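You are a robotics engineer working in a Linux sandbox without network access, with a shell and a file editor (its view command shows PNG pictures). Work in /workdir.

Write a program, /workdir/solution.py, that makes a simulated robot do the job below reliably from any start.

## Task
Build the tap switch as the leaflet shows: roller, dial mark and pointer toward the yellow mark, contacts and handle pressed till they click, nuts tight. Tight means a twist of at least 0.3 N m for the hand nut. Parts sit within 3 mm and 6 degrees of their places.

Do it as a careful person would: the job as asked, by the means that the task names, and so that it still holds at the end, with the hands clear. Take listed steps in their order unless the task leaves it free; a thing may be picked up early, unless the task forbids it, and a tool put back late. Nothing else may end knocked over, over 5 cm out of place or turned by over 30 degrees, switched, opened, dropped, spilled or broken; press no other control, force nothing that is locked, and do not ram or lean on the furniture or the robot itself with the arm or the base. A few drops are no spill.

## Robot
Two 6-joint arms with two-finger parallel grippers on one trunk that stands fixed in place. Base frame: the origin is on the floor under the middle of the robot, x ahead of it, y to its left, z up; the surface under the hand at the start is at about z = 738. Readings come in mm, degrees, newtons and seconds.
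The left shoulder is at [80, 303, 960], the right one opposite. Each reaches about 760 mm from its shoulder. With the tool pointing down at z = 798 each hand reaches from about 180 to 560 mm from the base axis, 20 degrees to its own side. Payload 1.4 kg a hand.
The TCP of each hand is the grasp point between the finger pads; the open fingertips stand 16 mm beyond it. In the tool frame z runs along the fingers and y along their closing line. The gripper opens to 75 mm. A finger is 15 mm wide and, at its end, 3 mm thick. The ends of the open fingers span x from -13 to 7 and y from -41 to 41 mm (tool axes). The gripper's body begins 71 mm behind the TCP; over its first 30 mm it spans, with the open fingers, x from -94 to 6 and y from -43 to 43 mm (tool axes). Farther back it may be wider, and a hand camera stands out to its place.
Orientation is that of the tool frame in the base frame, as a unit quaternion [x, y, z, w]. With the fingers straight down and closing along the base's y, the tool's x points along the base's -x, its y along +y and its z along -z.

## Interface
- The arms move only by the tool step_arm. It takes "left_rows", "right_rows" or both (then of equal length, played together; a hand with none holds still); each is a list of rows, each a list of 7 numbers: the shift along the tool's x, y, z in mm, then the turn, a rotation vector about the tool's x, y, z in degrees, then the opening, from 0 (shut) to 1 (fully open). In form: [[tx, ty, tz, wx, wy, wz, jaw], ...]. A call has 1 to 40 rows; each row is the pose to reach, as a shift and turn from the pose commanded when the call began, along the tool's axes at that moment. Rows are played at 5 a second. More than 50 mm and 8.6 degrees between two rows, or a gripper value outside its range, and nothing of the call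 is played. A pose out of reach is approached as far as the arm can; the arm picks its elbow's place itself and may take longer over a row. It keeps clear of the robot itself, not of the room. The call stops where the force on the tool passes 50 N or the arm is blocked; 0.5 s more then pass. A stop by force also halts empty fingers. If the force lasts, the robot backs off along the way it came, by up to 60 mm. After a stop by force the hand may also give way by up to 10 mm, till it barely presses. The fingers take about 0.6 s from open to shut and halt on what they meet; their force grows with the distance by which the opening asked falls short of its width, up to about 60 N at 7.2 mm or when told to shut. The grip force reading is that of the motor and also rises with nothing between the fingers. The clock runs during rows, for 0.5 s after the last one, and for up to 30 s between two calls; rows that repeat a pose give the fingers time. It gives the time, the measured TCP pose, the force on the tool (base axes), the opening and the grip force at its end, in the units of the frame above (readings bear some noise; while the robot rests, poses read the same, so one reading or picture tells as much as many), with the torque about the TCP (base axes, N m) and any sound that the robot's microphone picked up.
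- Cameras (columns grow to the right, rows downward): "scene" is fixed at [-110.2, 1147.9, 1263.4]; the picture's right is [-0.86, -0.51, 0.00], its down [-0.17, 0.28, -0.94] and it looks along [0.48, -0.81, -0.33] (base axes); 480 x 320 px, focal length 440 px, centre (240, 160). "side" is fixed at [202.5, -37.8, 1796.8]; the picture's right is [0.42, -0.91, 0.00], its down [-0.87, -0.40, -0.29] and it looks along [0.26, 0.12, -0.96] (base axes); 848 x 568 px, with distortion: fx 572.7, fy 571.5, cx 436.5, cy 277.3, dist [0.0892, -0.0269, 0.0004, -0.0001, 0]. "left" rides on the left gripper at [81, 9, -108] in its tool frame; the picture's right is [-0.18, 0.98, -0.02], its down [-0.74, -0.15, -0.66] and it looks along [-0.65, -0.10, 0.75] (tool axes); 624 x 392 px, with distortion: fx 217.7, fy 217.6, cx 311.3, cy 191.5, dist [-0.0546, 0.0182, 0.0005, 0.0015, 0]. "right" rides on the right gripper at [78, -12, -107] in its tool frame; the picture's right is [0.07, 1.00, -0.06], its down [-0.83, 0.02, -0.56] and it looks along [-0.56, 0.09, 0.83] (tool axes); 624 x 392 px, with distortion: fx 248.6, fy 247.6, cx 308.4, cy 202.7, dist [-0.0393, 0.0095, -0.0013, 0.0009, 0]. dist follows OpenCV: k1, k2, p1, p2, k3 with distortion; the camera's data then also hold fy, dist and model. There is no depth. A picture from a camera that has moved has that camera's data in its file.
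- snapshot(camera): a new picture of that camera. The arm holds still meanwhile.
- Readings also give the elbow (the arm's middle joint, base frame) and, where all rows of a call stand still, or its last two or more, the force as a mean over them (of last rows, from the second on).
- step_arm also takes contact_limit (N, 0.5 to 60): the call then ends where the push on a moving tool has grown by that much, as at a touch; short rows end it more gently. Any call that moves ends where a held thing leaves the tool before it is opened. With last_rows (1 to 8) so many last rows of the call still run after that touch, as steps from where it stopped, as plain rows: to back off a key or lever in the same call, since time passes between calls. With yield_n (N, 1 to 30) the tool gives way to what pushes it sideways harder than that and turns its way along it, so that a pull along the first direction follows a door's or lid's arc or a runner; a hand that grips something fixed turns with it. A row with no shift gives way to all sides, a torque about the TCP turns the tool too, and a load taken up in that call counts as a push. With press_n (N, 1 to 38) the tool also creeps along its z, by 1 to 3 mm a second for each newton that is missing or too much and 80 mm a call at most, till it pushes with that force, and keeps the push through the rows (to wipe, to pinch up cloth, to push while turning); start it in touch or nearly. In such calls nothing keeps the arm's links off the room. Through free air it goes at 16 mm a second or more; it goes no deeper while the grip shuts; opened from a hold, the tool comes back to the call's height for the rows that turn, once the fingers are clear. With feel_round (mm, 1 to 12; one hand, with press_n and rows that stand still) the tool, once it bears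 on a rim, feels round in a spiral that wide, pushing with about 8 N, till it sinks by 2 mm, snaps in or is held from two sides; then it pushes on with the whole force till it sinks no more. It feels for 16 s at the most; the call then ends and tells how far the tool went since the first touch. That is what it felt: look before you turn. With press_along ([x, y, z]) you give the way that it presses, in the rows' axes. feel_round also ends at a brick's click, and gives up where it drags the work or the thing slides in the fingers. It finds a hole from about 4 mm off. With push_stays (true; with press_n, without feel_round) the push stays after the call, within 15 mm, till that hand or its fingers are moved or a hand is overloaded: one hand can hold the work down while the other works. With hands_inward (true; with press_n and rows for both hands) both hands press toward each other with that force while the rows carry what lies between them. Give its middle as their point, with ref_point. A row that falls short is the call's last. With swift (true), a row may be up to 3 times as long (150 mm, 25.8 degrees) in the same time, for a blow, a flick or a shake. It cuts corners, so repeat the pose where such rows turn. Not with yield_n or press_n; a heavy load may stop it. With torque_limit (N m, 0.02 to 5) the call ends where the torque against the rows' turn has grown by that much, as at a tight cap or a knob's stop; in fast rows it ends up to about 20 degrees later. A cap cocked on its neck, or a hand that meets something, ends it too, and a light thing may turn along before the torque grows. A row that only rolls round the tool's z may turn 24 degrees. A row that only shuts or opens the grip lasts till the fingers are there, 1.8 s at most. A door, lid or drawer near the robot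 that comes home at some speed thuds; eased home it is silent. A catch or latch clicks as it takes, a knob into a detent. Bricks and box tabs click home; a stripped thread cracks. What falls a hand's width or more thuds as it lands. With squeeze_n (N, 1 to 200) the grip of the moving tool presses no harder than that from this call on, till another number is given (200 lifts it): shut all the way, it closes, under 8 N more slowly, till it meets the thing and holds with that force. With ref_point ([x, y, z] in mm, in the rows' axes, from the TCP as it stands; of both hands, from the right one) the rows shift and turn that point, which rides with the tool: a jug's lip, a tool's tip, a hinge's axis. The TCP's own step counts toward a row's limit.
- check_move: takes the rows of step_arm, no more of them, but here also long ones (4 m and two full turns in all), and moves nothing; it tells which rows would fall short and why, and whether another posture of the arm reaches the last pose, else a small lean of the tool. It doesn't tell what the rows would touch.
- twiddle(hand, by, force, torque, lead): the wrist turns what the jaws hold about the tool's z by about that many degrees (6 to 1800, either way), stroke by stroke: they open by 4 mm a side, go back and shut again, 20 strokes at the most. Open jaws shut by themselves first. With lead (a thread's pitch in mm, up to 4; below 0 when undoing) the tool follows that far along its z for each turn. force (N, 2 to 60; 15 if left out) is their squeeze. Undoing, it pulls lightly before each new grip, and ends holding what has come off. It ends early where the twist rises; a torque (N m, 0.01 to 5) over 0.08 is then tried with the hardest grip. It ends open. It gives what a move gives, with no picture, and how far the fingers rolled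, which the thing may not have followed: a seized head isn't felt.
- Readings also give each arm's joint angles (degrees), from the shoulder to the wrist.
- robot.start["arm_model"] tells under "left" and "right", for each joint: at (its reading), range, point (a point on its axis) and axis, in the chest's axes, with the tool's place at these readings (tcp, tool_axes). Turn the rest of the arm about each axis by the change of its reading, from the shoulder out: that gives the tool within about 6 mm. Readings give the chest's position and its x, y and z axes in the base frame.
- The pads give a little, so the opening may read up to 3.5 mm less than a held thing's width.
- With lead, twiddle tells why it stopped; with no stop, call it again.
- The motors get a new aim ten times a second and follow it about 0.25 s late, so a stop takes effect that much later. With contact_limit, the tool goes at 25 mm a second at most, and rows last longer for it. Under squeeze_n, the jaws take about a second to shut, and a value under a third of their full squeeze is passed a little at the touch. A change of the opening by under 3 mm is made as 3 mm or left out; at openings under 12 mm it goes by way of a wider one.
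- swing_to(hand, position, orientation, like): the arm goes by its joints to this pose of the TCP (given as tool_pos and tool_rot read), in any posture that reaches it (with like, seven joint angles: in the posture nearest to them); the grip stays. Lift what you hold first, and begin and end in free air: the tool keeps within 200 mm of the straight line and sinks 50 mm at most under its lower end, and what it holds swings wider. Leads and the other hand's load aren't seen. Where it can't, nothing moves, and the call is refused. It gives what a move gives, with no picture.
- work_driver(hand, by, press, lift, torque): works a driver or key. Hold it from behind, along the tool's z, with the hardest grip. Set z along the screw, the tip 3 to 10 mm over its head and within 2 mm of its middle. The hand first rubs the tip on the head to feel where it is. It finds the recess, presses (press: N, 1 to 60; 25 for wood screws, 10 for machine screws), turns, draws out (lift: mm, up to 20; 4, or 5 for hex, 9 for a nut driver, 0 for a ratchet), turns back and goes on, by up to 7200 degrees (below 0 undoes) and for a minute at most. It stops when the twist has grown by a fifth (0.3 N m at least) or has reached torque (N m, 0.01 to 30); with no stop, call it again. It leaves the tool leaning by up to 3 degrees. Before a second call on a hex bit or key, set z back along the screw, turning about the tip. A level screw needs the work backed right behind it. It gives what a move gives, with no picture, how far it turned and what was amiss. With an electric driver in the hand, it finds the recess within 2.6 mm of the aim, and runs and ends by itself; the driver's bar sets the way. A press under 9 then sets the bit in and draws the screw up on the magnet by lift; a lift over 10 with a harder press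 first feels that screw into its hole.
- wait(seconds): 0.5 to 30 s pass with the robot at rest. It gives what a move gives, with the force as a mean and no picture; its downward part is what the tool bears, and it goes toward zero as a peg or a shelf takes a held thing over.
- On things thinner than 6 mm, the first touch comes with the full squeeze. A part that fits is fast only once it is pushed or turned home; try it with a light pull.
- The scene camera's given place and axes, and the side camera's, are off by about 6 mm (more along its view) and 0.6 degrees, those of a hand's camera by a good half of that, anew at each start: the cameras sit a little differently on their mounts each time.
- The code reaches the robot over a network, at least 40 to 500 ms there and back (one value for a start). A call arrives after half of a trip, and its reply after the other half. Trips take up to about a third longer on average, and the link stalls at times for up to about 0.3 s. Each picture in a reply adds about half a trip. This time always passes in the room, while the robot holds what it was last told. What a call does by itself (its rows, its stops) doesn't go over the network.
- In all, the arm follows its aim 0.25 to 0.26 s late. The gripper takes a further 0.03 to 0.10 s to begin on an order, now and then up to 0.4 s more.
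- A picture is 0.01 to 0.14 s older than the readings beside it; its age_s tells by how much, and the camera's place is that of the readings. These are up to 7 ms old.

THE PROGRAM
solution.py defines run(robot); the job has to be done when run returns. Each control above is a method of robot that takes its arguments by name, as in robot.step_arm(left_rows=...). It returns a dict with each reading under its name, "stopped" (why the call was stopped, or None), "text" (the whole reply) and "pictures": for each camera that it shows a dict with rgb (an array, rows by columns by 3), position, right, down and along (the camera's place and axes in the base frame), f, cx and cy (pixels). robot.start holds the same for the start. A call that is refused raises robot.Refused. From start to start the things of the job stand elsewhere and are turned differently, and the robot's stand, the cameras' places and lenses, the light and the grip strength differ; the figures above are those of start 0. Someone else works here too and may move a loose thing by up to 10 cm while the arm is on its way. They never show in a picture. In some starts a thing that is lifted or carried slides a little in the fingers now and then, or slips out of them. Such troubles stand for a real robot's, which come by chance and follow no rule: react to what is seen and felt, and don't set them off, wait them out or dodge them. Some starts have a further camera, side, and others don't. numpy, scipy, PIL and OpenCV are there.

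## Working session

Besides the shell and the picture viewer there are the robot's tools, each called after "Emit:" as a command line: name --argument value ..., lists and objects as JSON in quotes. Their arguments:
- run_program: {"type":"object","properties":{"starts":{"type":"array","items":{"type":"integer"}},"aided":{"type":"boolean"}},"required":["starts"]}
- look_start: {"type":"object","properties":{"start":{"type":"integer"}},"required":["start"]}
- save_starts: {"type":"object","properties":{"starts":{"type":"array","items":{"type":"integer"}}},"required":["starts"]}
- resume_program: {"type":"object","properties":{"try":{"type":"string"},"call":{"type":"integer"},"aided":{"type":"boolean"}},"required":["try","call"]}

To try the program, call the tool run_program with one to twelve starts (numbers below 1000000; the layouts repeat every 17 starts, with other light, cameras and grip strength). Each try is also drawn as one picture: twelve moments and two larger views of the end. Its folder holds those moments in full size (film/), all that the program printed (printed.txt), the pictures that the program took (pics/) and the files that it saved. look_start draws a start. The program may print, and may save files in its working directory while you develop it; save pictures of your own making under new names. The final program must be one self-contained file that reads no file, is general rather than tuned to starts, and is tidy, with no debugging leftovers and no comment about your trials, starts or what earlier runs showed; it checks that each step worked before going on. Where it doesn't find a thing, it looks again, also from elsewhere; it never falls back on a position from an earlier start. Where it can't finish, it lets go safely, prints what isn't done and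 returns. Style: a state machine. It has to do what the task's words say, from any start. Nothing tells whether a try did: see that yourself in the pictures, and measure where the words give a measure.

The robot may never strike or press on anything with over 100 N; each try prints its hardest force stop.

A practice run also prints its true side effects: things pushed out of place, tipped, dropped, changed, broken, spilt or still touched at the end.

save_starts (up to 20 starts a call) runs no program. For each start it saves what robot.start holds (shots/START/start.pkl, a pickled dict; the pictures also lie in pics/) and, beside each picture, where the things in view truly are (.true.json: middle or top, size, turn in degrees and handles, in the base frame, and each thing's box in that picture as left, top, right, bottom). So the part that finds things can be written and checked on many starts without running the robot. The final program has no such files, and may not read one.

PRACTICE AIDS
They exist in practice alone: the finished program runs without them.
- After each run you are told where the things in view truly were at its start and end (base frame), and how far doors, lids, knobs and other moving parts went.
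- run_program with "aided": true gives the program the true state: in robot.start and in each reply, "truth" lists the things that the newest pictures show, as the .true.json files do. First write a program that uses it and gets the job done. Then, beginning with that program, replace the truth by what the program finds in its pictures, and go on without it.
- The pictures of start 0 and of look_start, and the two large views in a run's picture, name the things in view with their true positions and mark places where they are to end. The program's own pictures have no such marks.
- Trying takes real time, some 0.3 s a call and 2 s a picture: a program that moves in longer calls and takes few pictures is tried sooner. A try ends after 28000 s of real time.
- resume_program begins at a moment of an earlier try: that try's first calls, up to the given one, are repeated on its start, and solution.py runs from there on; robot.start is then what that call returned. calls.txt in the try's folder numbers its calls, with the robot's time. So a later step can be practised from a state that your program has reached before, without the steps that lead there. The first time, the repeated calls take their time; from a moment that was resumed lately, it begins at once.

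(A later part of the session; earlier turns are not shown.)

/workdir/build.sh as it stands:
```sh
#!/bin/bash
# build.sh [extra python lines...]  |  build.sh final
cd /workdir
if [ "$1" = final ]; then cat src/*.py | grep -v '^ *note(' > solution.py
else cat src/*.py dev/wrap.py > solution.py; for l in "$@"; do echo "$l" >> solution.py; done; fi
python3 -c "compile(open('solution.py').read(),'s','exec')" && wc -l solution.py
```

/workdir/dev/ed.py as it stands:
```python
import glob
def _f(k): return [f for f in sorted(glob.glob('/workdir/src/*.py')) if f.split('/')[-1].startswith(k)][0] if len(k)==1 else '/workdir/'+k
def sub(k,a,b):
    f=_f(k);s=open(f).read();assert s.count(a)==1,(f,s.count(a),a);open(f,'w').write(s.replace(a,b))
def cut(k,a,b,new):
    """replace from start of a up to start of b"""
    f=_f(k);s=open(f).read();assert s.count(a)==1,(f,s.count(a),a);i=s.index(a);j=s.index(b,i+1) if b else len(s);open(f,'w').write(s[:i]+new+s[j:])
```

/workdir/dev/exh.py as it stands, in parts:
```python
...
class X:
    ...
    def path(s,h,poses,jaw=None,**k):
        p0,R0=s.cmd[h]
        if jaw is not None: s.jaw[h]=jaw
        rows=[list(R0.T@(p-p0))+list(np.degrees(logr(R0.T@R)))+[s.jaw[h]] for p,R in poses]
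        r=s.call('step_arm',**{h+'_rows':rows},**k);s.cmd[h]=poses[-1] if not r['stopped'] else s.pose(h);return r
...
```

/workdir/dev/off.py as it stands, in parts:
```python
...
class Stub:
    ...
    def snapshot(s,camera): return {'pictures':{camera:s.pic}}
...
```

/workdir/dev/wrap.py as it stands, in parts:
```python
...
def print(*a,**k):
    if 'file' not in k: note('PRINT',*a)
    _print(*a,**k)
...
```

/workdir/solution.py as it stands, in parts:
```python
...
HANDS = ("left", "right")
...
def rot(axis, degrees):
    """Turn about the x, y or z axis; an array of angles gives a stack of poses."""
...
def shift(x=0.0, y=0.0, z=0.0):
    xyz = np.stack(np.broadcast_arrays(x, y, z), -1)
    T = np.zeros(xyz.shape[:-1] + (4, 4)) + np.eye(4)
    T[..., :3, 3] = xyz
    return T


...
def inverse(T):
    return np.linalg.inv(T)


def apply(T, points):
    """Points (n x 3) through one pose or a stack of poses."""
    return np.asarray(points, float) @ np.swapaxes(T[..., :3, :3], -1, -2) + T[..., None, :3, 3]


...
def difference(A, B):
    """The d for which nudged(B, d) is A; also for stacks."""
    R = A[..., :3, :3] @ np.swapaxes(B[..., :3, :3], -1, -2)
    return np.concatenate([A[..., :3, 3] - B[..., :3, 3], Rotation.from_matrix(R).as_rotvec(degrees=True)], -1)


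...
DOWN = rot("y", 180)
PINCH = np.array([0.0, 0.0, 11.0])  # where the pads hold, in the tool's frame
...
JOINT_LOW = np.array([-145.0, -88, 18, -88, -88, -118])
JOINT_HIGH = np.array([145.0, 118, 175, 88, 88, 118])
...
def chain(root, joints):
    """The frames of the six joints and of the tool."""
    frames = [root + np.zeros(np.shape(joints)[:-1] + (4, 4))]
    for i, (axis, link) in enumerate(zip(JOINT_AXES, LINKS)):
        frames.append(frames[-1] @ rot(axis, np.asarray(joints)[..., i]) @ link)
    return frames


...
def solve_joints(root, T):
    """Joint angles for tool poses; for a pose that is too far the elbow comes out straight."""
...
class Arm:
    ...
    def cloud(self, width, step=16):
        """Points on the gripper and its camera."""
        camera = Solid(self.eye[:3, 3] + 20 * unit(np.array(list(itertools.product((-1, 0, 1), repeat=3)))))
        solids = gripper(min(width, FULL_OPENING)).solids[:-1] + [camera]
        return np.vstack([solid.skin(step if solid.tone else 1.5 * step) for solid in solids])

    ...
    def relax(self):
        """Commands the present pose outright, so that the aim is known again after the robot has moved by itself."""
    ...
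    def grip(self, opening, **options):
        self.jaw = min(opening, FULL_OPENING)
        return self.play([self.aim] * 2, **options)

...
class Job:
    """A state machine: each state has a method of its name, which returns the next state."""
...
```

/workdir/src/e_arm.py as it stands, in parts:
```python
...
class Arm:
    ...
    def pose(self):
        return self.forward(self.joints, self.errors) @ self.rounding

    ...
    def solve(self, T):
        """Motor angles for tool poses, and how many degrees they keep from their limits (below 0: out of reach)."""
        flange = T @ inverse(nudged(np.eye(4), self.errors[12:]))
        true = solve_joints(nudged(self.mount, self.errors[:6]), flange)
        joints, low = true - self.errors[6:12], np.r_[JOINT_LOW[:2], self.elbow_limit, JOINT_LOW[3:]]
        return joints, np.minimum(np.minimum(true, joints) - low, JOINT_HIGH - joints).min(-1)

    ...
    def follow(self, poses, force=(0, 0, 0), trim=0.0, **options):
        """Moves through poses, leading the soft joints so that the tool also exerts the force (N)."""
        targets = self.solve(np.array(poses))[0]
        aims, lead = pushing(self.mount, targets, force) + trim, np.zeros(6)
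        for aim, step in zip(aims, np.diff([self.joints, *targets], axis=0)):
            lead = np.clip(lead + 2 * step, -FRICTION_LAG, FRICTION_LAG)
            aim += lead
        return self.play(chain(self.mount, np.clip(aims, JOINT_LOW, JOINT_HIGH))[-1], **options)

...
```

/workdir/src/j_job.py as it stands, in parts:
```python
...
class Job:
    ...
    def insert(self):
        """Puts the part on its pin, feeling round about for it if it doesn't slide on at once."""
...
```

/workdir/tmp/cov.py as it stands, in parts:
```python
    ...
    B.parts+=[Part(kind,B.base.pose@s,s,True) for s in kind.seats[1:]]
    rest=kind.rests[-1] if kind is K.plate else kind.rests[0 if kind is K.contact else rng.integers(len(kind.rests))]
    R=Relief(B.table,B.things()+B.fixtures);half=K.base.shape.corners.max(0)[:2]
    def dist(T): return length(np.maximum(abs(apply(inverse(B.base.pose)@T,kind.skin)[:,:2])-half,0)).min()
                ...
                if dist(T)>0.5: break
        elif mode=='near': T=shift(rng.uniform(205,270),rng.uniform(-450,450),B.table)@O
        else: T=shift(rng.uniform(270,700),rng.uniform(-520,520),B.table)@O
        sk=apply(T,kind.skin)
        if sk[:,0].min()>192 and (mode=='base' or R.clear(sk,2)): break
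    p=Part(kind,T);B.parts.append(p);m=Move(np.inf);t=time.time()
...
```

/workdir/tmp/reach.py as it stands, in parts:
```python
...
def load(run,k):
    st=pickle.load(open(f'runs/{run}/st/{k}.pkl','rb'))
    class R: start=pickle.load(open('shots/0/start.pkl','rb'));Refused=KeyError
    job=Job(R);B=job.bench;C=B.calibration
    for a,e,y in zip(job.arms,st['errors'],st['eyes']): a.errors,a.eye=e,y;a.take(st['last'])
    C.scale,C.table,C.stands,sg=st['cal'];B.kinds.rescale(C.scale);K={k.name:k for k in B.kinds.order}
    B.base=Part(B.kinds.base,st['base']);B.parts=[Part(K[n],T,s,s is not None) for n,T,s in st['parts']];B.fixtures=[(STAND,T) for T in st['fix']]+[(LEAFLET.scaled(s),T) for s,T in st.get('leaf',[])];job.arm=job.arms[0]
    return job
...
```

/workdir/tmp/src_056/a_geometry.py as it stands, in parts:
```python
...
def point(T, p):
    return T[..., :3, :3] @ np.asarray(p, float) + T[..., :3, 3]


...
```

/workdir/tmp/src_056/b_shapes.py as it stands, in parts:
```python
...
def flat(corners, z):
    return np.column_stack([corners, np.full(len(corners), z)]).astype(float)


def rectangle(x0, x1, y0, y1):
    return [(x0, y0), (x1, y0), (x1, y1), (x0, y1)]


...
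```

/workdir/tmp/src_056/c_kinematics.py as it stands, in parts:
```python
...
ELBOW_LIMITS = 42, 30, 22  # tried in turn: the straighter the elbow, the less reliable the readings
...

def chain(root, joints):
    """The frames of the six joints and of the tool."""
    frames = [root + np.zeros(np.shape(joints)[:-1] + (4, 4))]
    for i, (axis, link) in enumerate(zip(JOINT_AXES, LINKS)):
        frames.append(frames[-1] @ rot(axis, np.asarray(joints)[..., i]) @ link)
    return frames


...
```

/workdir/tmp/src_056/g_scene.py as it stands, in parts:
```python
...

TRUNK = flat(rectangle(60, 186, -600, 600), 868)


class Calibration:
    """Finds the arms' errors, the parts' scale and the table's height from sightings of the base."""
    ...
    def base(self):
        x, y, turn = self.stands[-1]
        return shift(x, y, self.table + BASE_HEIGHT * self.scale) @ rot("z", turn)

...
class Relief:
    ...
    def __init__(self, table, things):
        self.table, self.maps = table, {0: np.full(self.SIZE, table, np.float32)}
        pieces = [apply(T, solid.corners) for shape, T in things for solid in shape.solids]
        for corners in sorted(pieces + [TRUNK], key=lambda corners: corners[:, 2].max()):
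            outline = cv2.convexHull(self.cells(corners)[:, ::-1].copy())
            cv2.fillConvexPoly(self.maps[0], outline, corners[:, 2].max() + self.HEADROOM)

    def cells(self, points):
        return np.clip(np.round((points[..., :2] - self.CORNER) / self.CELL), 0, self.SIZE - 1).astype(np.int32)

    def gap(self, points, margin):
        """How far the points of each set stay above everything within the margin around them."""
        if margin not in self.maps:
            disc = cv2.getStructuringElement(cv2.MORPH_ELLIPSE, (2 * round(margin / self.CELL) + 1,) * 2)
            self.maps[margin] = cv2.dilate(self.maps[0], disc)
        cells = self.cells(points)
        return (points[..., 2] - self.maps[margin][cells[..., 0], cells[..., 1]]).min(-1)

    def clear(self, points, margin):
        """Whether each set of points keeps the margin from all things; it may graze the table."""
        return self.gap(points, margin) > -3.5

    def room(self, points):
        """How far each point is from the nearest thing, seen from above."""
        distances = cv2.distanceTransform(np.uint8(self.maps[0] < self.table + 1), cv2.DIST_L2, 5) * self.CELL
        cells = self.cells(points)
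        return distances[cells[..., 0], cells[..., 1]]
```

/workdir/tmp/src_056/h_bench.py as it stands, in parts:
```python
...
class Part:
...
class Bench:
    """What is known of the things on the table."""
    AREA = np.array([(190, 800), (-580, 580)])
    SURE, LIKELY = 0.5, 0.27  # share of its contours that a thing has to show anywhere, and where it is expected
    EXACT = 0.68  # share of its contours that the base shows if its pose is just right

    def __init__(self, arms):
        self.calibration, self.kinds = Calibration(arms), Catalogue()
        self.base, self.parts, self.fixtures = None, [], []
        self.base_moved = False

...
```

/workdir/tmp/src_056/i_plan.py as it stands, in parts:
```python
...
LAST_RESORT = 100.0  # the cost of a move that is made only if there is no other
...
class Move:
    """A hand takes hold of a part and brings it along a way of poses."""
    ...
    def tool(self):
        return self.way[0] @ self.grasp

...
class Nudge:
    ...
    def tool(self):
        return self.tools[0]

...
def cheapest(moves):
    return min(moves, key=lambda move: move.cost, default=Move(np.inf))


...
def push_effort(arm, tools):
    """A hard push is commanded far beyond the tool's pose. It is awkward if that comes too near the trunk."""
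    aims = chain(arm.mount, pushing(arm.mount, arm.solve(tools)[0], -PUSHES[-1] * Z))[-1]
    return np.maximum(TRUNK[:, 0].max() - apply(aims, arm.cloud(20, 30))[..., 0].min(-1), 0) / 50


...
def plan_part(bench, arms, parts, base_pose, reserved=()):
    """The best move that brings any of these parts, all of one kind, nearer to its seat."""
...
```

View /workdir/tmp/a.png

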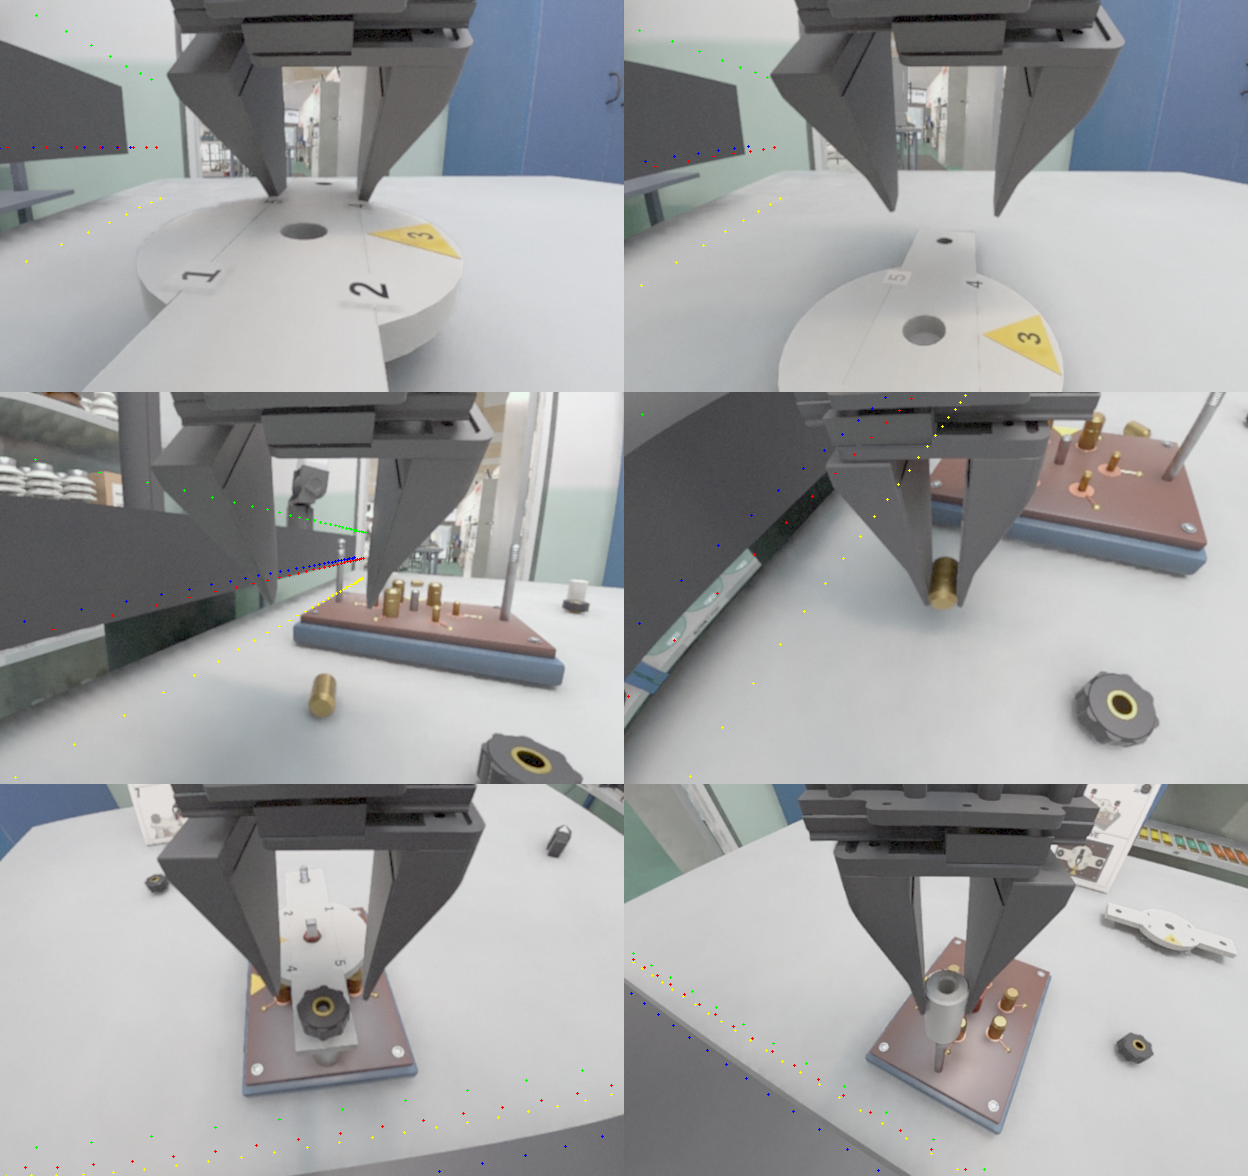

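```bash
cd /workdir && cp solution.py tmp/final_058.py && rm -rf tmp/src_058 && cp -r src tmp/src_058 && cat >> solution.py <<'E'

def run(robot):
    np.set_printoptions(precision=1,suppress=True,legacy='1.25')
    job=Job(robot)
    for arm in job.arms:
        arm.relax();arm.grip(28)
    for arm in job.arms:
        for roll in (0,180):
          for tilt in (0,15,30,45):
            out=[]
            for z in (750,760,775):
                def pose_at(x): return shift(x,-91,z)@rot('y',tilt)@DOWN@rot('z',roll)@shift(*-PINCH)
                def ok(x):
                    T=pose_at(x);rows=[[*difference(inverse(arm.aim)@P,np.eye(4)).tolist(),28/75] for P in (shift(120,0,150)@T,shift(100)@T,T)]
                    t=robot.check_move(**{arm.hand+'_rows':rows})['text'];ok.t=t
                    return 'row 3' not in t and 'rows' not in t.split('\n')[0].replace('all rows','') or 'short' not in t
                q=solve_joints(arm.mount,pose_at(190))
                if (q<JOINT_LOW).any() or (q>JOINT_HIGH).any(): out.append('lim');continue
                lo,hi=130,290
                if not ok(hi): out.append(ok.t[:200]);continue
                while hi-lo>1.3:
                    m=(lo+hi)/2
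                    if ok(m): hi=m
                    else: lo=m;why=ok.t
                p=apply(pose_at(hi),arm.cloud(28,4));d=np.hypot(np.maximum(p[:,0]-170,0),np.maximum(np.maximum(795-p[:,2],p[:,2]-855),0))
                out.append((z,hi,p[d.argmin(),::2]))
            print(arm.hand,roll,tilt,*out)
    print(why[:300])
E
```

```text
(no output)
```

Emit:
resume_program --try "058_start114" --call 4

```text
start 114: the program crashed; ended at 10 s after 0 calls; force stops 0; side effects: none; picture: runs/059_start114/film.png
truly, at the start (base frame, mm): tap switch base middle [547.0, -1.0, 796.0], turned -115.0 degrees; rotor middle [447.0, -216.0, 783.0], turned 177.0 degrees; spacer middle [279.0, 177.0, 771.0], turned -1.0 degrees; spacer middle [565.0, 257.0, 771.0], turned -18.0 degrees; dial plate middle [614.0, -222.0, 766.0], turned -89.0 degrees; fixed contact middle [322.0, 354.0, 755.0], turned 28.0 degrees; fixed contact middle [555.0, 369.0, 755.0], turned -150.0 degrees; fixed contact middle [363.0, -293.0, 755.0], turned 83.0 degrees; fixed contact middle [385.0, 19.0, 755.0], turned -117.0 degrees; fixed contact middle [320.0, 23.0, 755.0], turned 74.0 degrees; fixed contact middle [396.0, 124.0, 755.0], turned -49.0 degrees; hand nut middle [548.0, 216.0, 757.0], turned 62.0 degrees; hand nut middle [517.0, -160.0, 757.0], turned 138.0 degrees; pointer handle middle [531.0, -406.0, 760.0], turned 50.0 degrees
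truly, at the end (base frame, mm): tap switch base middle [547.0, -1.0, 796.0], turned -115.0 degrees; rotor middle [447.0, -216.0, 783.0], turned 177.0 degrees; spacer middle [279.0, 177.0, 771.0], turned -1.0 degrees; spacer middle [565.0, 257.0, 771.0], turned -18.0 degrees; dial plate middle [614.0, -222.0, 766.0], turned -89.0 degrees; fixed contact middle [322.0, 354.0, 755.0], turned 28.0 degrees; fixed contact middle [555.0, 369.0, 755.0], turned -150.0 degrees; fixed contact middle [363.0, -293.0, 755.0], turned 83.0 degrees; fixed contact middle [385.0, 19.0, 755.0], turned -117.0 degrees; fixed contact middle [320.0, 23.0, 755.0], turned 74.0 degrees; fixed contact middle [396.0, 124.0, 755.0], turned -49.0 degrees; hand nut middle [548.0, 216.0, 757.0], turned 62.0 degrees; hand nut middle [517.0, -160.0, 757.0], turned 138.0 degrees; pointer handle middle [531.0, -406.0, 760.0], turned 50.0 degrees
Traceback (most recent call last):
  File "solution.py", line 1994, in run
    job=Job(robot)
  File "solution.py", line 1520, in __init__
    self.arms = [Arm(robot, hand) for hand in HANDS]
                 ~~~^^^^^^^^^^^^^
  File "solution.py", line 501, in __init__
    self.eye = inverse(self.reading) @ View(robot.start["pictures"][hand]).pose
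                                            ~~~~~~~~~~~~~~~~~~~~~~~^^^^^^
KeyError: 'left'
```

```bash
cd /workdir && sed -i 's/^    job=Job(robot)$/    robot.start["pictures"]={h:robot.snapshot(camera=h)["pictures"][h] for h in HANDS};job=Job(robot)/' solution.py && tail -22 dev/wrap.py
```

```text
            return r
        return call
RESUME=None
DROP=LATE=None
RNG=np.random.default_rng(int(time.time()))
STOP=lambda job:False
def run(robot):
    t0=time.process_time()
    try:
        if RESUME:
            st=pickle.load(open('/workdir/runs/%s/st/%d.pkl'%RESUME,'rb'));px=Proxy(robot);NOW['n']=RESUME[1]
            px.start={**px.wait(seconds=.5),'pictures':{h:px.snapshot(camera=h)['pictures'][h] for h in HANDS}}
            job=Job(px);B=job.bench;C=B.calibration;A=dict(zip(HANDS,job.arms))
            for a,e,y,j in zip(job.arms,st['errors'],st['eyes'],st['jaws']): a.errors,a.eye,a.jaw=e,y,j
            C.scale,C.table,C.stands,sg=st['cal'];C.sightings=[(A[s[0]],*s[1:]) for s in sg];B.kinds.rescale(C.scale);K={k.name:k for k in B.kinds.order}
            B.base=Part(B.kinds.base,st['base']);B.parts=[Part(K[n],T,s,s is not None) for n,T,s in st['parts']];B.fixtures=[(STAND,T) for T in st['fix']]+[(LEAFLET.scaled(s),T) for s,T in st.get('leaf',[])];job.arm=A[st['arm']]
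            job.run(State.PLAN)
        else: Job(Proxy(robot)).run()
    except SystemExit: pass
    except Exception: print(traceback.format_exc()[-900:])
    import resource
    note('cpu',time.process_time()-t0,'MB',resource.getrusage(0).ru_maxrss//1024)
```

Emit:
resume_program --try "058_start114" --call 4

```text
start 114: the program ran to its end; ended at 131 s after 246 calls; force stops 0; side effects: none; picture: runs/060_start114/film.png
truly, at the start (base frame, mm): tap switch base middle [547.0, -1.0, 796.0], turned -115.0 degrees; rotor middle [447.0, -216.0, 783.0], turned 177.0 degrees; spacer middle [279.0, 177.0, 771.0], turned -1.0 degrees; spacer middle [565.0, 257.0, 771.0], turned -18.0 degrees; dial plate middle [614.0, -222.0, 766.0], turned -89.0 degrees; fixed contact middle [322.0, 354.0, 755.0], turned 28.0 degrees; fixed contact middle [555.0, 369.0, 755.0], turned -150.0 degrees; fixed contact middle [363.0, -293.0, 755.0], turned 83.0 degrees; fixed contact middle [385.0, 19.0, 755.0], turned -117.0 degrees; fixed contact middle [320.0, 23.0, 755.0], turned 74.0 degrees; fixed contact middle [396.0, 124.0, 755.0], turned -49.0 degrees; hand nut middle [548.0, 216.0, 757.0], turned 62.0 degrees; hand nut middle [517.0, -160.0, 757.0], turned 138.0 degrees; pointer handle middle [531.0, -406.0, 760.0], turned 50.0 degrees
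truly, at the end (base frame, mm): tap switch base middle [547.0, -1.0, 796.0], turned -115.0 degrees; rotor middle [447.0, -216.0, 783.0], turned 177.0 degrees; spacer middle [279.0, 177.0, 771.0], turned -1.0 degrees; spacer middle [565.0, 257.0, 771.0], turned -18.0 degrees; dial plate middle [614.0, -222.0, 766.0], turned -89.0 degrees; fixed contact middle [322.0, 354.0, 755.0], turned 28.0 degrees; fixed contact middle [555.0, 369.0, 755.0], turned -150.0 degrees; fixed contact middle [363.0, -293.0, 755.0], turned 83.0 degrees; fixed contact middle [385.0, 19.0, 755.0], turned -117.0 degrees; fixed contact middle [320.0, 23.0, 755.0], turned 74.0 degrees; fixed contact middle [396.0, 124.0, 755.0], turned -49.0 degrees; hand nut middle [548.0, 216.0, 757.0], turned 62.0 degrees; hand nut middle [517.0, -160.0, 757.0], turned 138.0 degrees; pointer handle middle [531.0, -406.0, 760.0], turned 50.0 degrees
left 0 0 (750, 170.0, array([169.7, 803. ])) (760, 170.0, array([169.7, 813. ])) (775, 170.0, array([169.7, 828. ]))
left 0 15 (750, 131.25, array([168.6, 808.4])) (760, 131.25, array([169.4, 804.6])) (775, 131.25, array([169.8, 798.6]))
left 0 30 (750, 131.25, array([169.9, 797.7])) (760, 131.25, array([168.6, 799.6])) (775, 131.25, array([169.2, 795.6]))
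left 0 45 lim lim lim
left 180 0 (750, 131.25, array([ 63.3, 819. ])) (760, 131.25, array([ 63.3, 829. ])) (775, 131.25, array([ 63.3, 844. ]))
left 180 15 (750, 131.25, array([ 83.5, 834.2])) (760, 131.25, array([ 83.5, 844.2])) (775, 131.25, array([ 86.5, 854.1]))
left 180 30 lim lim lim
left 180 45 lim lim lim
right 0 0 (750, 167.5, array([169.9, 814.9])) (760, 168.75, array([169.8, 824.8])) (775, 167.5, array([169.9, 839.9]))
right 0 15 (750, 157.5, array([168.5, 797.8])) (760, 160.0, array([169.6, 808.1])) (775, 163.75, array([168.6, 799.1]))
right 0 30 (750, 145.0, array([168.6, 797.3])) (760, 150.0, array([169.8, 800.5])) (775, 131.25, array([169.2, 795.6]))
right 0 45 (750, 131.25, array([169.7, 797. ])) (760, 131.25, array([168.5, 797.7])) (775, 131.25, array([169.6, 799.6]))
right 180 0 (750, 131.25, array([ 63.3, 819. ])) (760, 131.25, array([ 63.3, 829. ])) (775, 131.25, array([ 63.3, 844. ]))
right 180 15 lim lim lim
right 180 30 lim lim lim
right 180 45 lim lim lim
right hand would fall short: row 3 (row 3: the arm would meet the robot's body; short by 3.0 mm and 0.0 degrees; no clear posture reaches the last pose from here; it does with the tool turned by [-9.0, 11.0, 5.0] degrees about the base axes)
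```

```bash
cd /workdir && cp tmp/final_058.py solution.py && cat >> solution.py <<'E'

def run(robot):
    np.set_printoptions(precision=0,suppress=True,legacy='1.25')
    robot.start["pictures"]={h:robot.snapshot(camera=h)["pictures"][h] for h in HANDS};job=Job(robot);texts={}
    for arm in job.arms:
        arm.relax();arm.grip(28)
    for arm,y in (job.arms[1],-91),(job.arms[0],-91),(job.arms[1],-400):
        for roll in (0,90,-90,180):
          for tilt in (0,30):
            out=[]
            for z in (755,):
                def pose_at(x): return shift(x,y,z)@rot('y',tilt)@DOWN@rot('z',roll)@shift(*-PINCH)
                def ok(x):
                    T=pose_at(x);S=shift(120,0,170)@T
                    qs=np.linspace(arm.joints,solve_joints(arm.mount,S),6)[1:]
                    rows=[[*difference(inverse(arm.aim)@P,np.eye(4)).tolist(),28/75] for P in (*chain(arm.mount,qs)[-1],shift(100)@T,T)]
                    t=robot.check_move(**{arm.hand+'_rows':rows})['text'];ok.t=t
                    texts.setdefault(''.join(c for c in t[:70] if not c.isdigit()),t[:260])
                    return 'short' not in t and 'meet' not in t
                q=solve_joints(arm.mount,pose_at(200))
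                if (q<JOINT_LOW).any() or (q>JOINT_HIGH).any(): continue
                lo,hi=130,290
                if not ok(hi): out.append(ok.t[28:100]);continue
                while hi-lo>1.3:
                    m=(lo+hi)/2
                    if ok(m): hi=m
                    else: lo=m;why=ok.t
                p=apply(pose_at(hi),arm.cloud(28,4));p=p[(p[:,2]>795)&(p[:,2]<858)]
                out.append((z,hi,p[p[:,0].argmin(),::2],why[40:75] if lo>130 else ''))
            if out: print(arm.hand,y,roll,tilt,*out)
    for t in list(texts.values())[:6]: print(t)
E
```

```text
(no output)
```

Emit:
resume_program --try "058_start114" --call 4

```text
start 114: the program ran to its end; ended at 42 s after 57 calls; force stops 0; side effects: none; picture: runs/061_start114/film.png
truly, at the start (base frame, mm): tap switch base middle [547.0, -1.0, 796.0], turned -115.0 degrees; rotor middle [447.0, -216.0, 783.0], turned 177.0 degrees; spacer middle [279.0, 177.0, 771.0], turned -1.0 degrees; spacer middle [565.0, 257.0, 771.0], turned -18.0 degrees; dial plate middle [614.0, -222.0, 766.0], turned -89.0 degrees; fixed contact middle [322.0, 354.0, 755.0], turned 28.0 degrees; fixed contact middle [555.0, 369.0, 755.0], turned -150.0 degrees; fixed contact middle [363.0, -293.0, 755.0], turned 83.0 degrees; fixed contact middle [385.0, 19.0, 755.0], turned -117.0 degrees; fixed contact middle [320.0, 23.0, 755.0], turned 74.0 degrees; fixed contact middle [396.0, 124.0, 755.0], turned -49.0 degrees; hand nut middle [548.0, 216.0, 757.0], turned 62.0 degrees; hand nut middle [517.0, -160.0, 757.0], turned 138.0 degrees; pointer handle middle [531.0, -406.0, 760.0], turned 50.0 degrees
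truly, at the end (base frame, mm): tap switch base middle [547.0, -1.0, 796.0], turned -115.0 degrees; rotor middle [447.0, -216.0, 783.0], turned 177.0 degrees; spacer middle [279.0, 177.0, 771.0], turned -1.0 degrees; spacer middle [565.0, 257.0, 771.0], turned -18.0 degrees; dial plate middle [614.0, -222.0, 766.0], turned -89.0 degrees; fixed contact middle [322.0, 354.0, 755.0], turned 28.0 degrees; fixed contact middle [555.0, 369.0, 755.0], turned -150.0 degrees; fixed contact middle [363.0, -293.0, 755.0], turned 83.0 degrees; fixed contact middle [385.0, 19.0, 755.0], turned -117.0 degrees; fixed contact middle [320.0, 23.0, 755.0], turned 74.0 degrees; fixed contact middle [396.0, 124.0, 755.0], turned -49.0 degrees; hand nut middle [548.0, 216.0, 757.0], turned 62.0 degrees; hand nut middle [517.0, -160.0, 757.0], turned 138.0 degrees; pointer handle middle [531.0, -406.0, 760.0], turned 50.0 degrees
right -91 0 0 (755, 168.75, array([ 80., 857.]), "7: the arm would meet the robot's b")
right -91 0 30  row 2, 3, 4, 5, 6 (row 2: joint 4 at its end (1 is at the shoulder); sh
right -91 -90 0 (755, 206.25, array([161., 852.]), "7: the arm would meet the robot's b")
right -91 -90 30  row 2, 3, 4, 5, 6 (row 2: joint 4 at its end (1 is at the shoulder); sh
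right -91 180 0  row 5, 6, 7 (row 5: joint 6 at its end (1 is at the shoulder); short by
left -91 0 0 row 4, 5, 6 (row 4: joint 4 at its end (1 is at the shoulder); short by 
left -91 0 30 row 3, 4, 5, 6, 7 (row 3: joint 4 at its end (1 is at the shoulder); sho
left -91 90 0 row 4, 5, 6 (row 4: joint 4 at its end (1 is at the shoulder); short by 
left -91 90 30 row 3, 4, 5, 6, 7 (row 3: joint 4 at its end (1 is at the shoulder); sho
left -91 180 0 row 4, 5, 6, 7 (row 4: joint 4 at its end (1 is at the shoulder); short 
right -400 0 0 (755, 170.0, array([ 82., 857.]), "7: the arm would meet the robot's b")
right -400 0 30  row 2, 3, 4, 5, 6 (row 2: joint 4 at its end (1 is at the shoulder); sh
right -400 90 0 (755, 205.0, array([160., 852.]), "7: the arm would meet the robot's b")
right -400 90 30  row 2, 3, 4, 5, 6 (row 2: joint 4 at its end (1 is at the shoulder); sh
right -400 -90 0 (755, 206.25, array([161., 852.]), "7: the arm would meet the robot's b")
right -400 -90 30  row 3, 4, 5, 6 (row 3: joint 4 at its end (1 is at the shoulder); short
every row is in reach
right hand would fall short: row 7 (row 7: the arm would meet the robot's body; short by 21.0 mm and 0.0 degrees; no clear posture reaches the last pose from here)
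right hand would fall short: row 2, 3, 4, 5, 6 (row 2: joint 4 at its end (1 is at the shoulder); short by 20.0 mm and 3.0 degrees; another posture of the arm reaches the last pose)
right hand would fall short: row 5, 6, 7 (row 5: joint 6 at its end (1 is at the shoulder); short by 35.0 mm and 83.0 degrees; no clear posture reaches the last pose from here; it does with the tool turned by [-21.0, -21.0, 0.0] degrees about the base axes)
left hand would fall short: row 4, 5, 6 (row 4: joint 4 at its end (1 is at the shoulder); short by 24.0 mm and 2.0 degrees; another posture of the arm reaches the last pose)
left hand would fall short: row 3, 4, 5, 6, 7 (row 3: joint 4 at its end (1 is at the shoulder); short by 109.0 mm and 11.0 degrees; no clear posture reaches the last pose from here; it does with the tool turned by [-13.0, 0.0, 8.0] degrees about the base axes
```

```bash
cd /workdir && grep -n TRUNK src/*.py && python3 - <<'E'
import sys;sys.path.insert(0,'dev')
from ed import *
sub('g','''TRUNK = flat(rectangle(60, 186, -600, 600), 868)


''','')
sub('c','''

def chain(root, joints):''','''TRUNK_FRONT, TRUNK_BOTTOM, TRUNK_TOP = 186.0, 800.0, 876.0  # with a margin; the trunk overhangs the table


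def off_trunk(points):
    """How far points lie in front of the room that the trunk needs, which recedes below it."""
    return points[..., 0] - TRUNK_FRONT + np.clip(TRUNK_BOTTOM - points[..., 2], 0, 26)


def chain(root, joints):''')
sub('g','sorted(pieces + [TRUNK], key','sorted(pieces, key')
sub('g','''        return (points[..., 2] - self.maps[margin][cells[..., 0], cells[..., 1]]).min(-1)''','''        heights = np.where(off_trunk(points) < margin, TRUNK_TOP, self.maps[margin][cells[..., 0], cells[..., 1]])
        return (points[..., 2] - heights).min(-1)''')
sub('g','''        return distances[cells[..., 0], cells[..., 1]]''','''        return np.minimum(distances[cells[..., 0], cells[..., 1]], points[..., 0] - TRUNK_FRONT)''')
sub('i','TRUNK[:, 0].max()','TRUNK_FRONT')
sub('e','''        targets = self.solve(np.array(poses))[0]
''','''        poses = np.array(poses)
        poses[:, 0, 3] += np.maximum(7 - off_trunk(point(poses, PINCH)), 0)  # the fingers skirt the trunk
        targets = self.solve(poses)[0]
''')
sub('tmp/cov.py',"        elif mode=='near':","        elif mode=='under': T=shift(rng.uniform(170,205),rng.uniform(-450,450),B.table)@O\n        elif mode=='near':")
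sub('tmp/cov.py',"sk[:,0].min()>192 and (mode=='base' or R.clear(sk,2))","(sk[:,0].min()>150 and dist(T)>3 if mode=='under' else sk[:,0].min()>192 and (mode=='base' or R.clear(sk,2)))")
sub('tmp/cov.py',"kind.rests[0 if kind is K.contact else","kind.rests[i%2*(mode=='under') if kind is K.contact else")
E
(python3 tmp/cov.py under 64 > tmp/c1.txt &  python3 tmp/cov.py near 64 > tmp/c2.txt; wait); cat tmp/c1.txt tmp/c2.txt
```

```text
src/g_scene.py:5:TRUNK = flat(rectangle(60, 186, -600, 600), 868)
src/g_scene.py:60:        for corners in sorted(pieces + [TRUNK], key=lambda corners: corners[:, 2].max()):
src/i_plan.py:78:    return np.maximum(TRUNK[:, 0].max() - apply(aims, arm.cloud(20, 30))[..., 0].min(-1), 0) / 50
0 contact [181. -69.] 0 | 1 contact [196.  34.] 1 | 2 contact [175. -87.] 0 | 5 dial plate [199.   9.] 1 | 13 dial plate [205. 232.] 1 | 14 hand nut [171.  -6.] 1 | 17 contact [171. -48.] 1 | 18 contact [ 190. -101.] 0 | 20 spacer [197.  26.] 0 | 21 dial plate [ 199. -290.] 1 | 22 hand nut [187.  37.] 1 | 24 contact [ 187. -417.] 0 | 29 dial plate [ 195. -255.] 1 | 30 hand nut [176. 102.] 1 | 37 dial plate [ 204. -212.] 1 | 40 contact [ 179. -432.] 0 | 41 contact [181.  29.] 1 | 45 dial plate [194. 198.] 1 | 48 contact [173. 301.] 0 | 53 dial plate [ 203. -246.] 1 | 56 contact [ 170. -259.] 0 | 58 contact [190. 283.] 0 | 59 rotor [205. -22.] 1 | 61 dial plate [ 203. -124.] 1 | 
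 under bad 24 of 64 nudges 23 time 159 max 5.1
7 handle [215. -16.] -1 | 38 hand nut [221.  -5.] 1 | 
 near bad 2 of 64 nudges 6 time 55 max 4.4
```

```bash
cd /workdir && python3 - <<'E'
import sys;sys.path.insert(0,'dev')
from ed import *
sub('h','(190, 800), (-580, 580)','(170, 800), (-580, 580)')
E
cat > tmp/u1.py <<'E'
import sys,time;sys.path.insert(0,'tmp')
from reach import *
k=sorted(int(f.split('/')[-1][:-4]) for f in glob.glob('runs/039_start114/st/*.pkl'));k=[x for x in k if x>300][0]
job=load('039_start114',k);B=job.bench;K=B.kinds
B.base.pose=shift(322,-1,B.base.pose[2,3])@rot('z',177)
for x in 175,183,190,200:
  for y in -91,-200:
    B.parts=[Part(K.contact,B.base.pose@s,s,True) for s in K.contact.seats[1:]];p=Part(K.contact,shift(x,y,B.table));B.parts.append(p);m=Move(np.inf)
    for lim in ELBOW_LIMITS:
        if m.cost>LAST_RESORT:
            for a in job.arms: a.elbow_limit=lim
            m=cheapest([m,plan_part(B,job.arms,[p],B.base.pose)])
    print(x,y,type(m).__name__,round(m.cost,1),*((m.arm.hand,m.tool[:3,2].round(2),m.tool[:3,0],m.arm.solve(m.tool)[0]) if m.cost<np.inf else ()))
E
python3 tmp/u1.py; ./build.sh
```

```text
175 -91 Move 2.0 right [-0.7  0.2 -0.7] [-0.7  0.2  0.7] [ 32.9  49.3 111.9  53.8  31.1  41.4]
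175 -200 Move 1.8 right [-0.5  0.  -0.9] [-0.9  0.   0.5] [ 22.8  34.4 129.2  45.4  10.5  23.6]
183 -91 Move 1.8 right [-0.5  0.1 -0.9] [-0.8  0.2  0.5] [ 36.1  37.3 120.9  42.7  22.5  50.5]
183 -200 Move 1.3 right [-0.5  0.  -0.9] [-0.9  0.   0.5] [ 22.2  35.3 127.2  46.6  10.2  23. ]
190 -91 Move 1.3 right [-0.5  0.1 -0.9] [-0.8  0.2  0.5] [ 35.3  38.1 119.2  43.9  22.3  49.7]
190 -200 Move 1.3 right [-0.5  0.1 -0.9] [-0.8  0.2  0.5] [ 15.2  34.  129.7  43.8  13.8  30.4]
200 -91 Move 1.2 right [-0.2  0.1 -1. ] [-0.9  0.3  0.3] [ 39.8  28.  126.7  34.7  12.   57.6]
200 -200 Move 1.2 right [-0.2  0.1 -1. ] [-0.9  0.3  0.3] [ 19.1  21.3 139.3  32.8   7.8  36.9]
2118 solution.py
```

Emit:
run_program --starts '[114]'

```text
start 114: the program ran to its end; ended at 1872 s after 787 calls; force stops 0; side effects: none; picture: runs/062_start114/film.png
truly, at the start (base frame, mm): tap switch base middle [547.0, -1.0, 796.0], turned -115.0 degrees; rotor middle [447.0, -216.0, 783.0], turned 177.0 degrees; spacer middle [279.0, 177.0, 771.0], turned -1.0 degrees; spacer middle [565.0, 257.0, 771.0], turned -18.0 degrees; dial plate middle [614.0, -222.0, 766.0], turned -89.0 degrees; fixed contact middle [322.0, 354.0, 755.0], turned 28.0 degrees; fixed contact middle [555.0, 369.0, 755.0], turned -150.0 degrees; fixed contact middle [363.0, -293.0, 755.0], turned 83.0 degrees; fixed contact middle [385.0, 19.0, 755.0], turned -117.0 degrees; fixed contact middle [320.0, 23.0, 755.0], turned 74.0 degrees; fixed contact middle [396.0, 124.0, 755.0], turned -49.0 degrees; hand nut middle [548.0, 216.0, 757.0], turned 62.0 degrees; hand nut middle [517.0, -160.0, 757.0], turned 138.0 degrees; pointer handle middle [531.0, -406.0, 760.0], turned 50.0 degrees
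truly, at the end (base frame, mm): tap switch base middle [326.0, -3.0, 796.0], turned 178.0 degrees; rotor middle [327.0, 11.0, 811.0], turned 177.0 degrees; spacer middle [248.0, 1.0, 799.0], turned -1.0 degrees; spacer middle [404.0, -6.0, 799.0], turned 95.0 degrees; dial plate middle [326.0, -3.0, 826.0], turned 178.0 degrees; fixed contact middle [364.0, -4.0, 789.0], turned 106.0 degrees; fixed contact middle [346.0, 30.0, 789.0], turned 58.0 degrees; fixed contact middle [344.0, -36.0, 789.0], turned -20.0 degrees; fixed contact middle [306.0, -35.0, 789.0], turned -22.0 degrees; fixed contact middle [308.0, 31.0, 789.0], turned 125.0 degrees; fixed contact middle [288.0, -1.0, 789.0], turned -6.0 degrees; hand nut middle [404.0, -5.0, 840.0], turned 84.0 degrees; hand nut middle [248.0, 0.0, 840.0], turned 167.0 degrees; pointer handle middle [326.0, -5.0, 847.0], turned 178.0 degrees
APPROACH: the left arm fell short of its aim
TIGHTEN: the right arm fell short of its aim
```

```bash
cd /workdir && grep -E "contact (Move|Nudge)|PRINT|contact \[|pressed| set " runs/062_start114/notes.txt | cut -c1-140; grep "out of reach" runs/062_start114/texts.txt | cut -c1-330
```

```text
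52 122s contact [(1.21, array([394., 132., 752.]), 0.0), (1.2, array([573., 376., 752.]), 0.0), (1.2, array([321.,  10., 752.]), -0.0), (1.1
52 122s contact [(1.16, array([395.,  28., 752.]), -0.0)]
54 139s left contact Move 1.4 87.1 100.0 [320.4   9.7 752. ] [-0.2 -0.2  0.  -0.   0.   0.2] [ov1]
60 158s set [-0.7 -1.2  2.2 -0.4  0.1 -0. ] [330.  130.  744.8] [ 0.6  0.9  2.4  7.9 -4.7  0. ]
66 174s right contact Move 1.5 88.9 100.0 [394.7  27.5 752. ] [-0.7 -0.8  0.   0.  -0.  -0.1] [ov4]
71 189s set [-0.4  1.6  2.6  0.9  0.8 -0.3] [ 260.  -150.   744.8] [ 0.6 -0.3  2.8 -7.2 -3.9 -0.3]
82 214s set [-0.1  0.2 -1.   0.1  0.2 -0.1] [ 370.  -180.   744.8] [-0.2  0.2 -1.   0.1  0.2 -0.1]
210 477s right contact Move 0.1 84.9 100.0 [ 262.2 -150.4  745.5] [ 0.   1.5  0.  -0.   0.  -8.9] [ov12]
222 500s pressed 16 [309.3 -34.6 801. ] 
223 503s pressed 28 [309.  -34.8 795.9] 
233 520s pressed 16 [310.7 -34.5 816.1] 
234 523s pressed 28 [309.4 -34.5 815.2] snap
238 534s left contact Move 0.1 2.3 100.0 [333.7 132.7 745.5] [0. 0. 0. 0. 0. 0.] [ov18]
242 543s contact [(1.09, array([388., 167., 746.]), 1.0), (0.8, array([721., 238., 753.]), -0.0), (0.7, array([403., 160., 753.]), 0.0)]
244 548s left contact Move 0.1 88.6 100.0 [387.1 168.3 745.5] [-0.5  0.9  0.   0.  -0.   5.9] [ov19]
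255 571s pressed 16 [311.1  29.1 800.5] 
256 574s pressed 28 [311.4  29.8 798.5] snap
260 583s left contact Move 1.5 90.3 100.0 [570.6 374.8 752.7] [-0.5 -0.3  0.   0.  -0.  -0.2] [ov22]
265 597s set [ 0.2 -0.6  0.9 -0.4  0.5  0.4] [330.  130.  745.5] [ 1.4  1.6  1.   8.1 -4.4  0.4]
270 604s left contact Move 0.1 89.6 100.0 [333.7 132.3 745.5] [3.5 2.8 0.  0.  0.  5.6] [ov25]
280 624s pressed 16 [348.6  27.  800.7] 
281 628s pressed 28 [348.4  28.4 790.6] snap
285 638s PRINT APPROACH: the left arm fell short of its aim
292 650s contact [(1.17, array([336., 356., 753.]), 0.0)]
296 662s right contact Move 2.6 90.8 100.0 [ 367.  -306.6  752.7] [ 2.2 -0.5  0.  -0.  -0.  -0.5] [ov28]
302 681s set [0.1 0.2 0.  0.1 0.1 0. ] [ 280.  -137.5  752.7] [0.1 0.2 0.1 0.1 0.1 0. ]
307 690s right contact Move 1.6 87.4 100.0 [ 278.4 -136.9  752.7] [-1.7  0.4  0.   0.  -0.   0.1] [ov31]
313 708s set [-0.1  1.2  1.3  0.6 -0.1 -0. ] [ 310.  -300.   745.5] [-0.1 -1.4  1.5 -9.4 -0.1 -0. ]
318 716s right contact Move 0.1 85.1 100.0 [ 311.6 -302.2  745.5] [ 1.8 -3.4  0.   0.   0.   6.2] [ov34]
329 738s pressed 16 [348.8 -37.1 800.7] 
330 742s pressed 28 [348.9 -37.7 793.8] 
338 760s pressed 16 [347.8 -36.5 817.4] 
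339 764s pressed 28 [347.1 -37.7 815.7] snap
343 778s left contact Move 2.6 79.1 100.0 [392.5 133.7 752.7] [-0.2  2.5  0.   0.   0.  -0.4] [ov40]
348 791s set [-0.   0.1 -0.3  0.2 -0.2 -0.1] [466.8 128.  752.7] [-0.   0.2 -0.3  0.2 -0.2 -0.1]
353 804s left contact Move 1.5 88.6 100.0 [463.1 129.9 752.7] [-3.6  1.9  0.  -0.   0.   0.3] [ov43]
358 819s set [-0.7 -0.6  1.5 -0.5  0.3  0.1] [360.  140.  745.5] [-0.   1.9  1.6  9.1 -2.3  0.1]
363 826s left contact Move 0.1 89.7 100.0 [360.5 141.7 745.5] [ 1.2  2.3  0.   0.  -0.   6. ] [ov46]
372 847s pressed 16 [290.3  -2.1 802.5] 
373 850s pressed 28 [290.4  -2.2 801.4] snap
377 858s left contact Move 2.6 90.3 100.0 [335.1 358.5 752.7] [-1.2  2.5  0.   0.  -0.  -0. ] [ov49]
382 873s set [-0.2  0.5 -1.1 -0.  -0.1  0. ] [360.  127.5 752.7] [-0.2  0.5 -1.1 -0.  -0.1  0. ]
387 881s left contact Move 1.5 90.8 100.0 [362.2 154.1 752.7] [   2.4   26.    -0.    -0.    -0.  -180. ] [ov52]
389 886s left contact Move 2.6 75.7 100.0 [361.1 151.7 752.7] [-1.1 -2.4  0.   0.   0.  -0.2] [ov53]
394 897s set [-0.4 -0.5 -0.4  0.1 -0.  -0.3] [470.  152.5 752.7] [-0.3 -0.5 -0.4  0.1 -0.  -0.3]
400 915s right contact Move 1.6 89.8 100.0 [470.5 150.5 752.7] [ 0.9 -1.4  0.   0.   0.  -0.1] [ov56]
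405 931s set [-0.3  1.   1.   0.3  0.4 -0.3] [ 280.  -150.   745.5] [ 0.9 -1.2  1.2 -8.1 -4.4 -0.3]
410 938s right contact Move 0.1 84.7 100.0 [ 282.6 -150.8  745.5] [ 2.9 -1.8  0.  -0.   0.  -0.3] [ov59]
421 964s pressed 16 [370.1  -6.2 803.9] 
422 967s pressed 28 [368.7  -5.7 799.3] 
433 985s pressed 16 [369.1  -5.4 816.1] 
434 988s pressed 28 [369.9  -6.  815.2] snap
505 1160s set [ 0.   2.1  3.1  0.4 -0.3  0.2] [320.  220.  745.5] [ 0.2  2.2  2.8  0.4 -0.3  0.2]
587 1409s PRINT TIGHTEN: the right arm fell short of its aim
766 1824s set [-0.8  0.2 -1.2  0.2  0.3 -0. ] [ 471.3 -151.3  745.5] [-0.9  0.3 -1.2  0.2  0.3 -0. ]
783 1858s pressed 16 [330.7  -5.3 853.8] snap
285 638.0 step_arm {'left_rows': 20} [311.3, 349.5, 838.0] 47.9 [-1.0, 0.0, 0.9]  left hand out of reach, approached as far as the arm can: row 18 (row 18: the arm would meet the robot's body; short by 4.0 mm and 0.0 degrees) {'left hand out of reach, approached as far as the arm can': "row 18 (row 18: the arm would meet the rob
584 1401.2 step_arm {'right_rows': 30} [247.5, -1.1, 855.8] 43.4 [-1.2, -2.6, -0.8]  right hand out of reach, approached as far as the arm can: row 16 (row 16: the arm would meet the other arm; short by 1.0 mm and 9.0 degrees) {'right hand out of reach, approached as far as the arm can': 'row 16 (row 16: the arm would meet the o
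```

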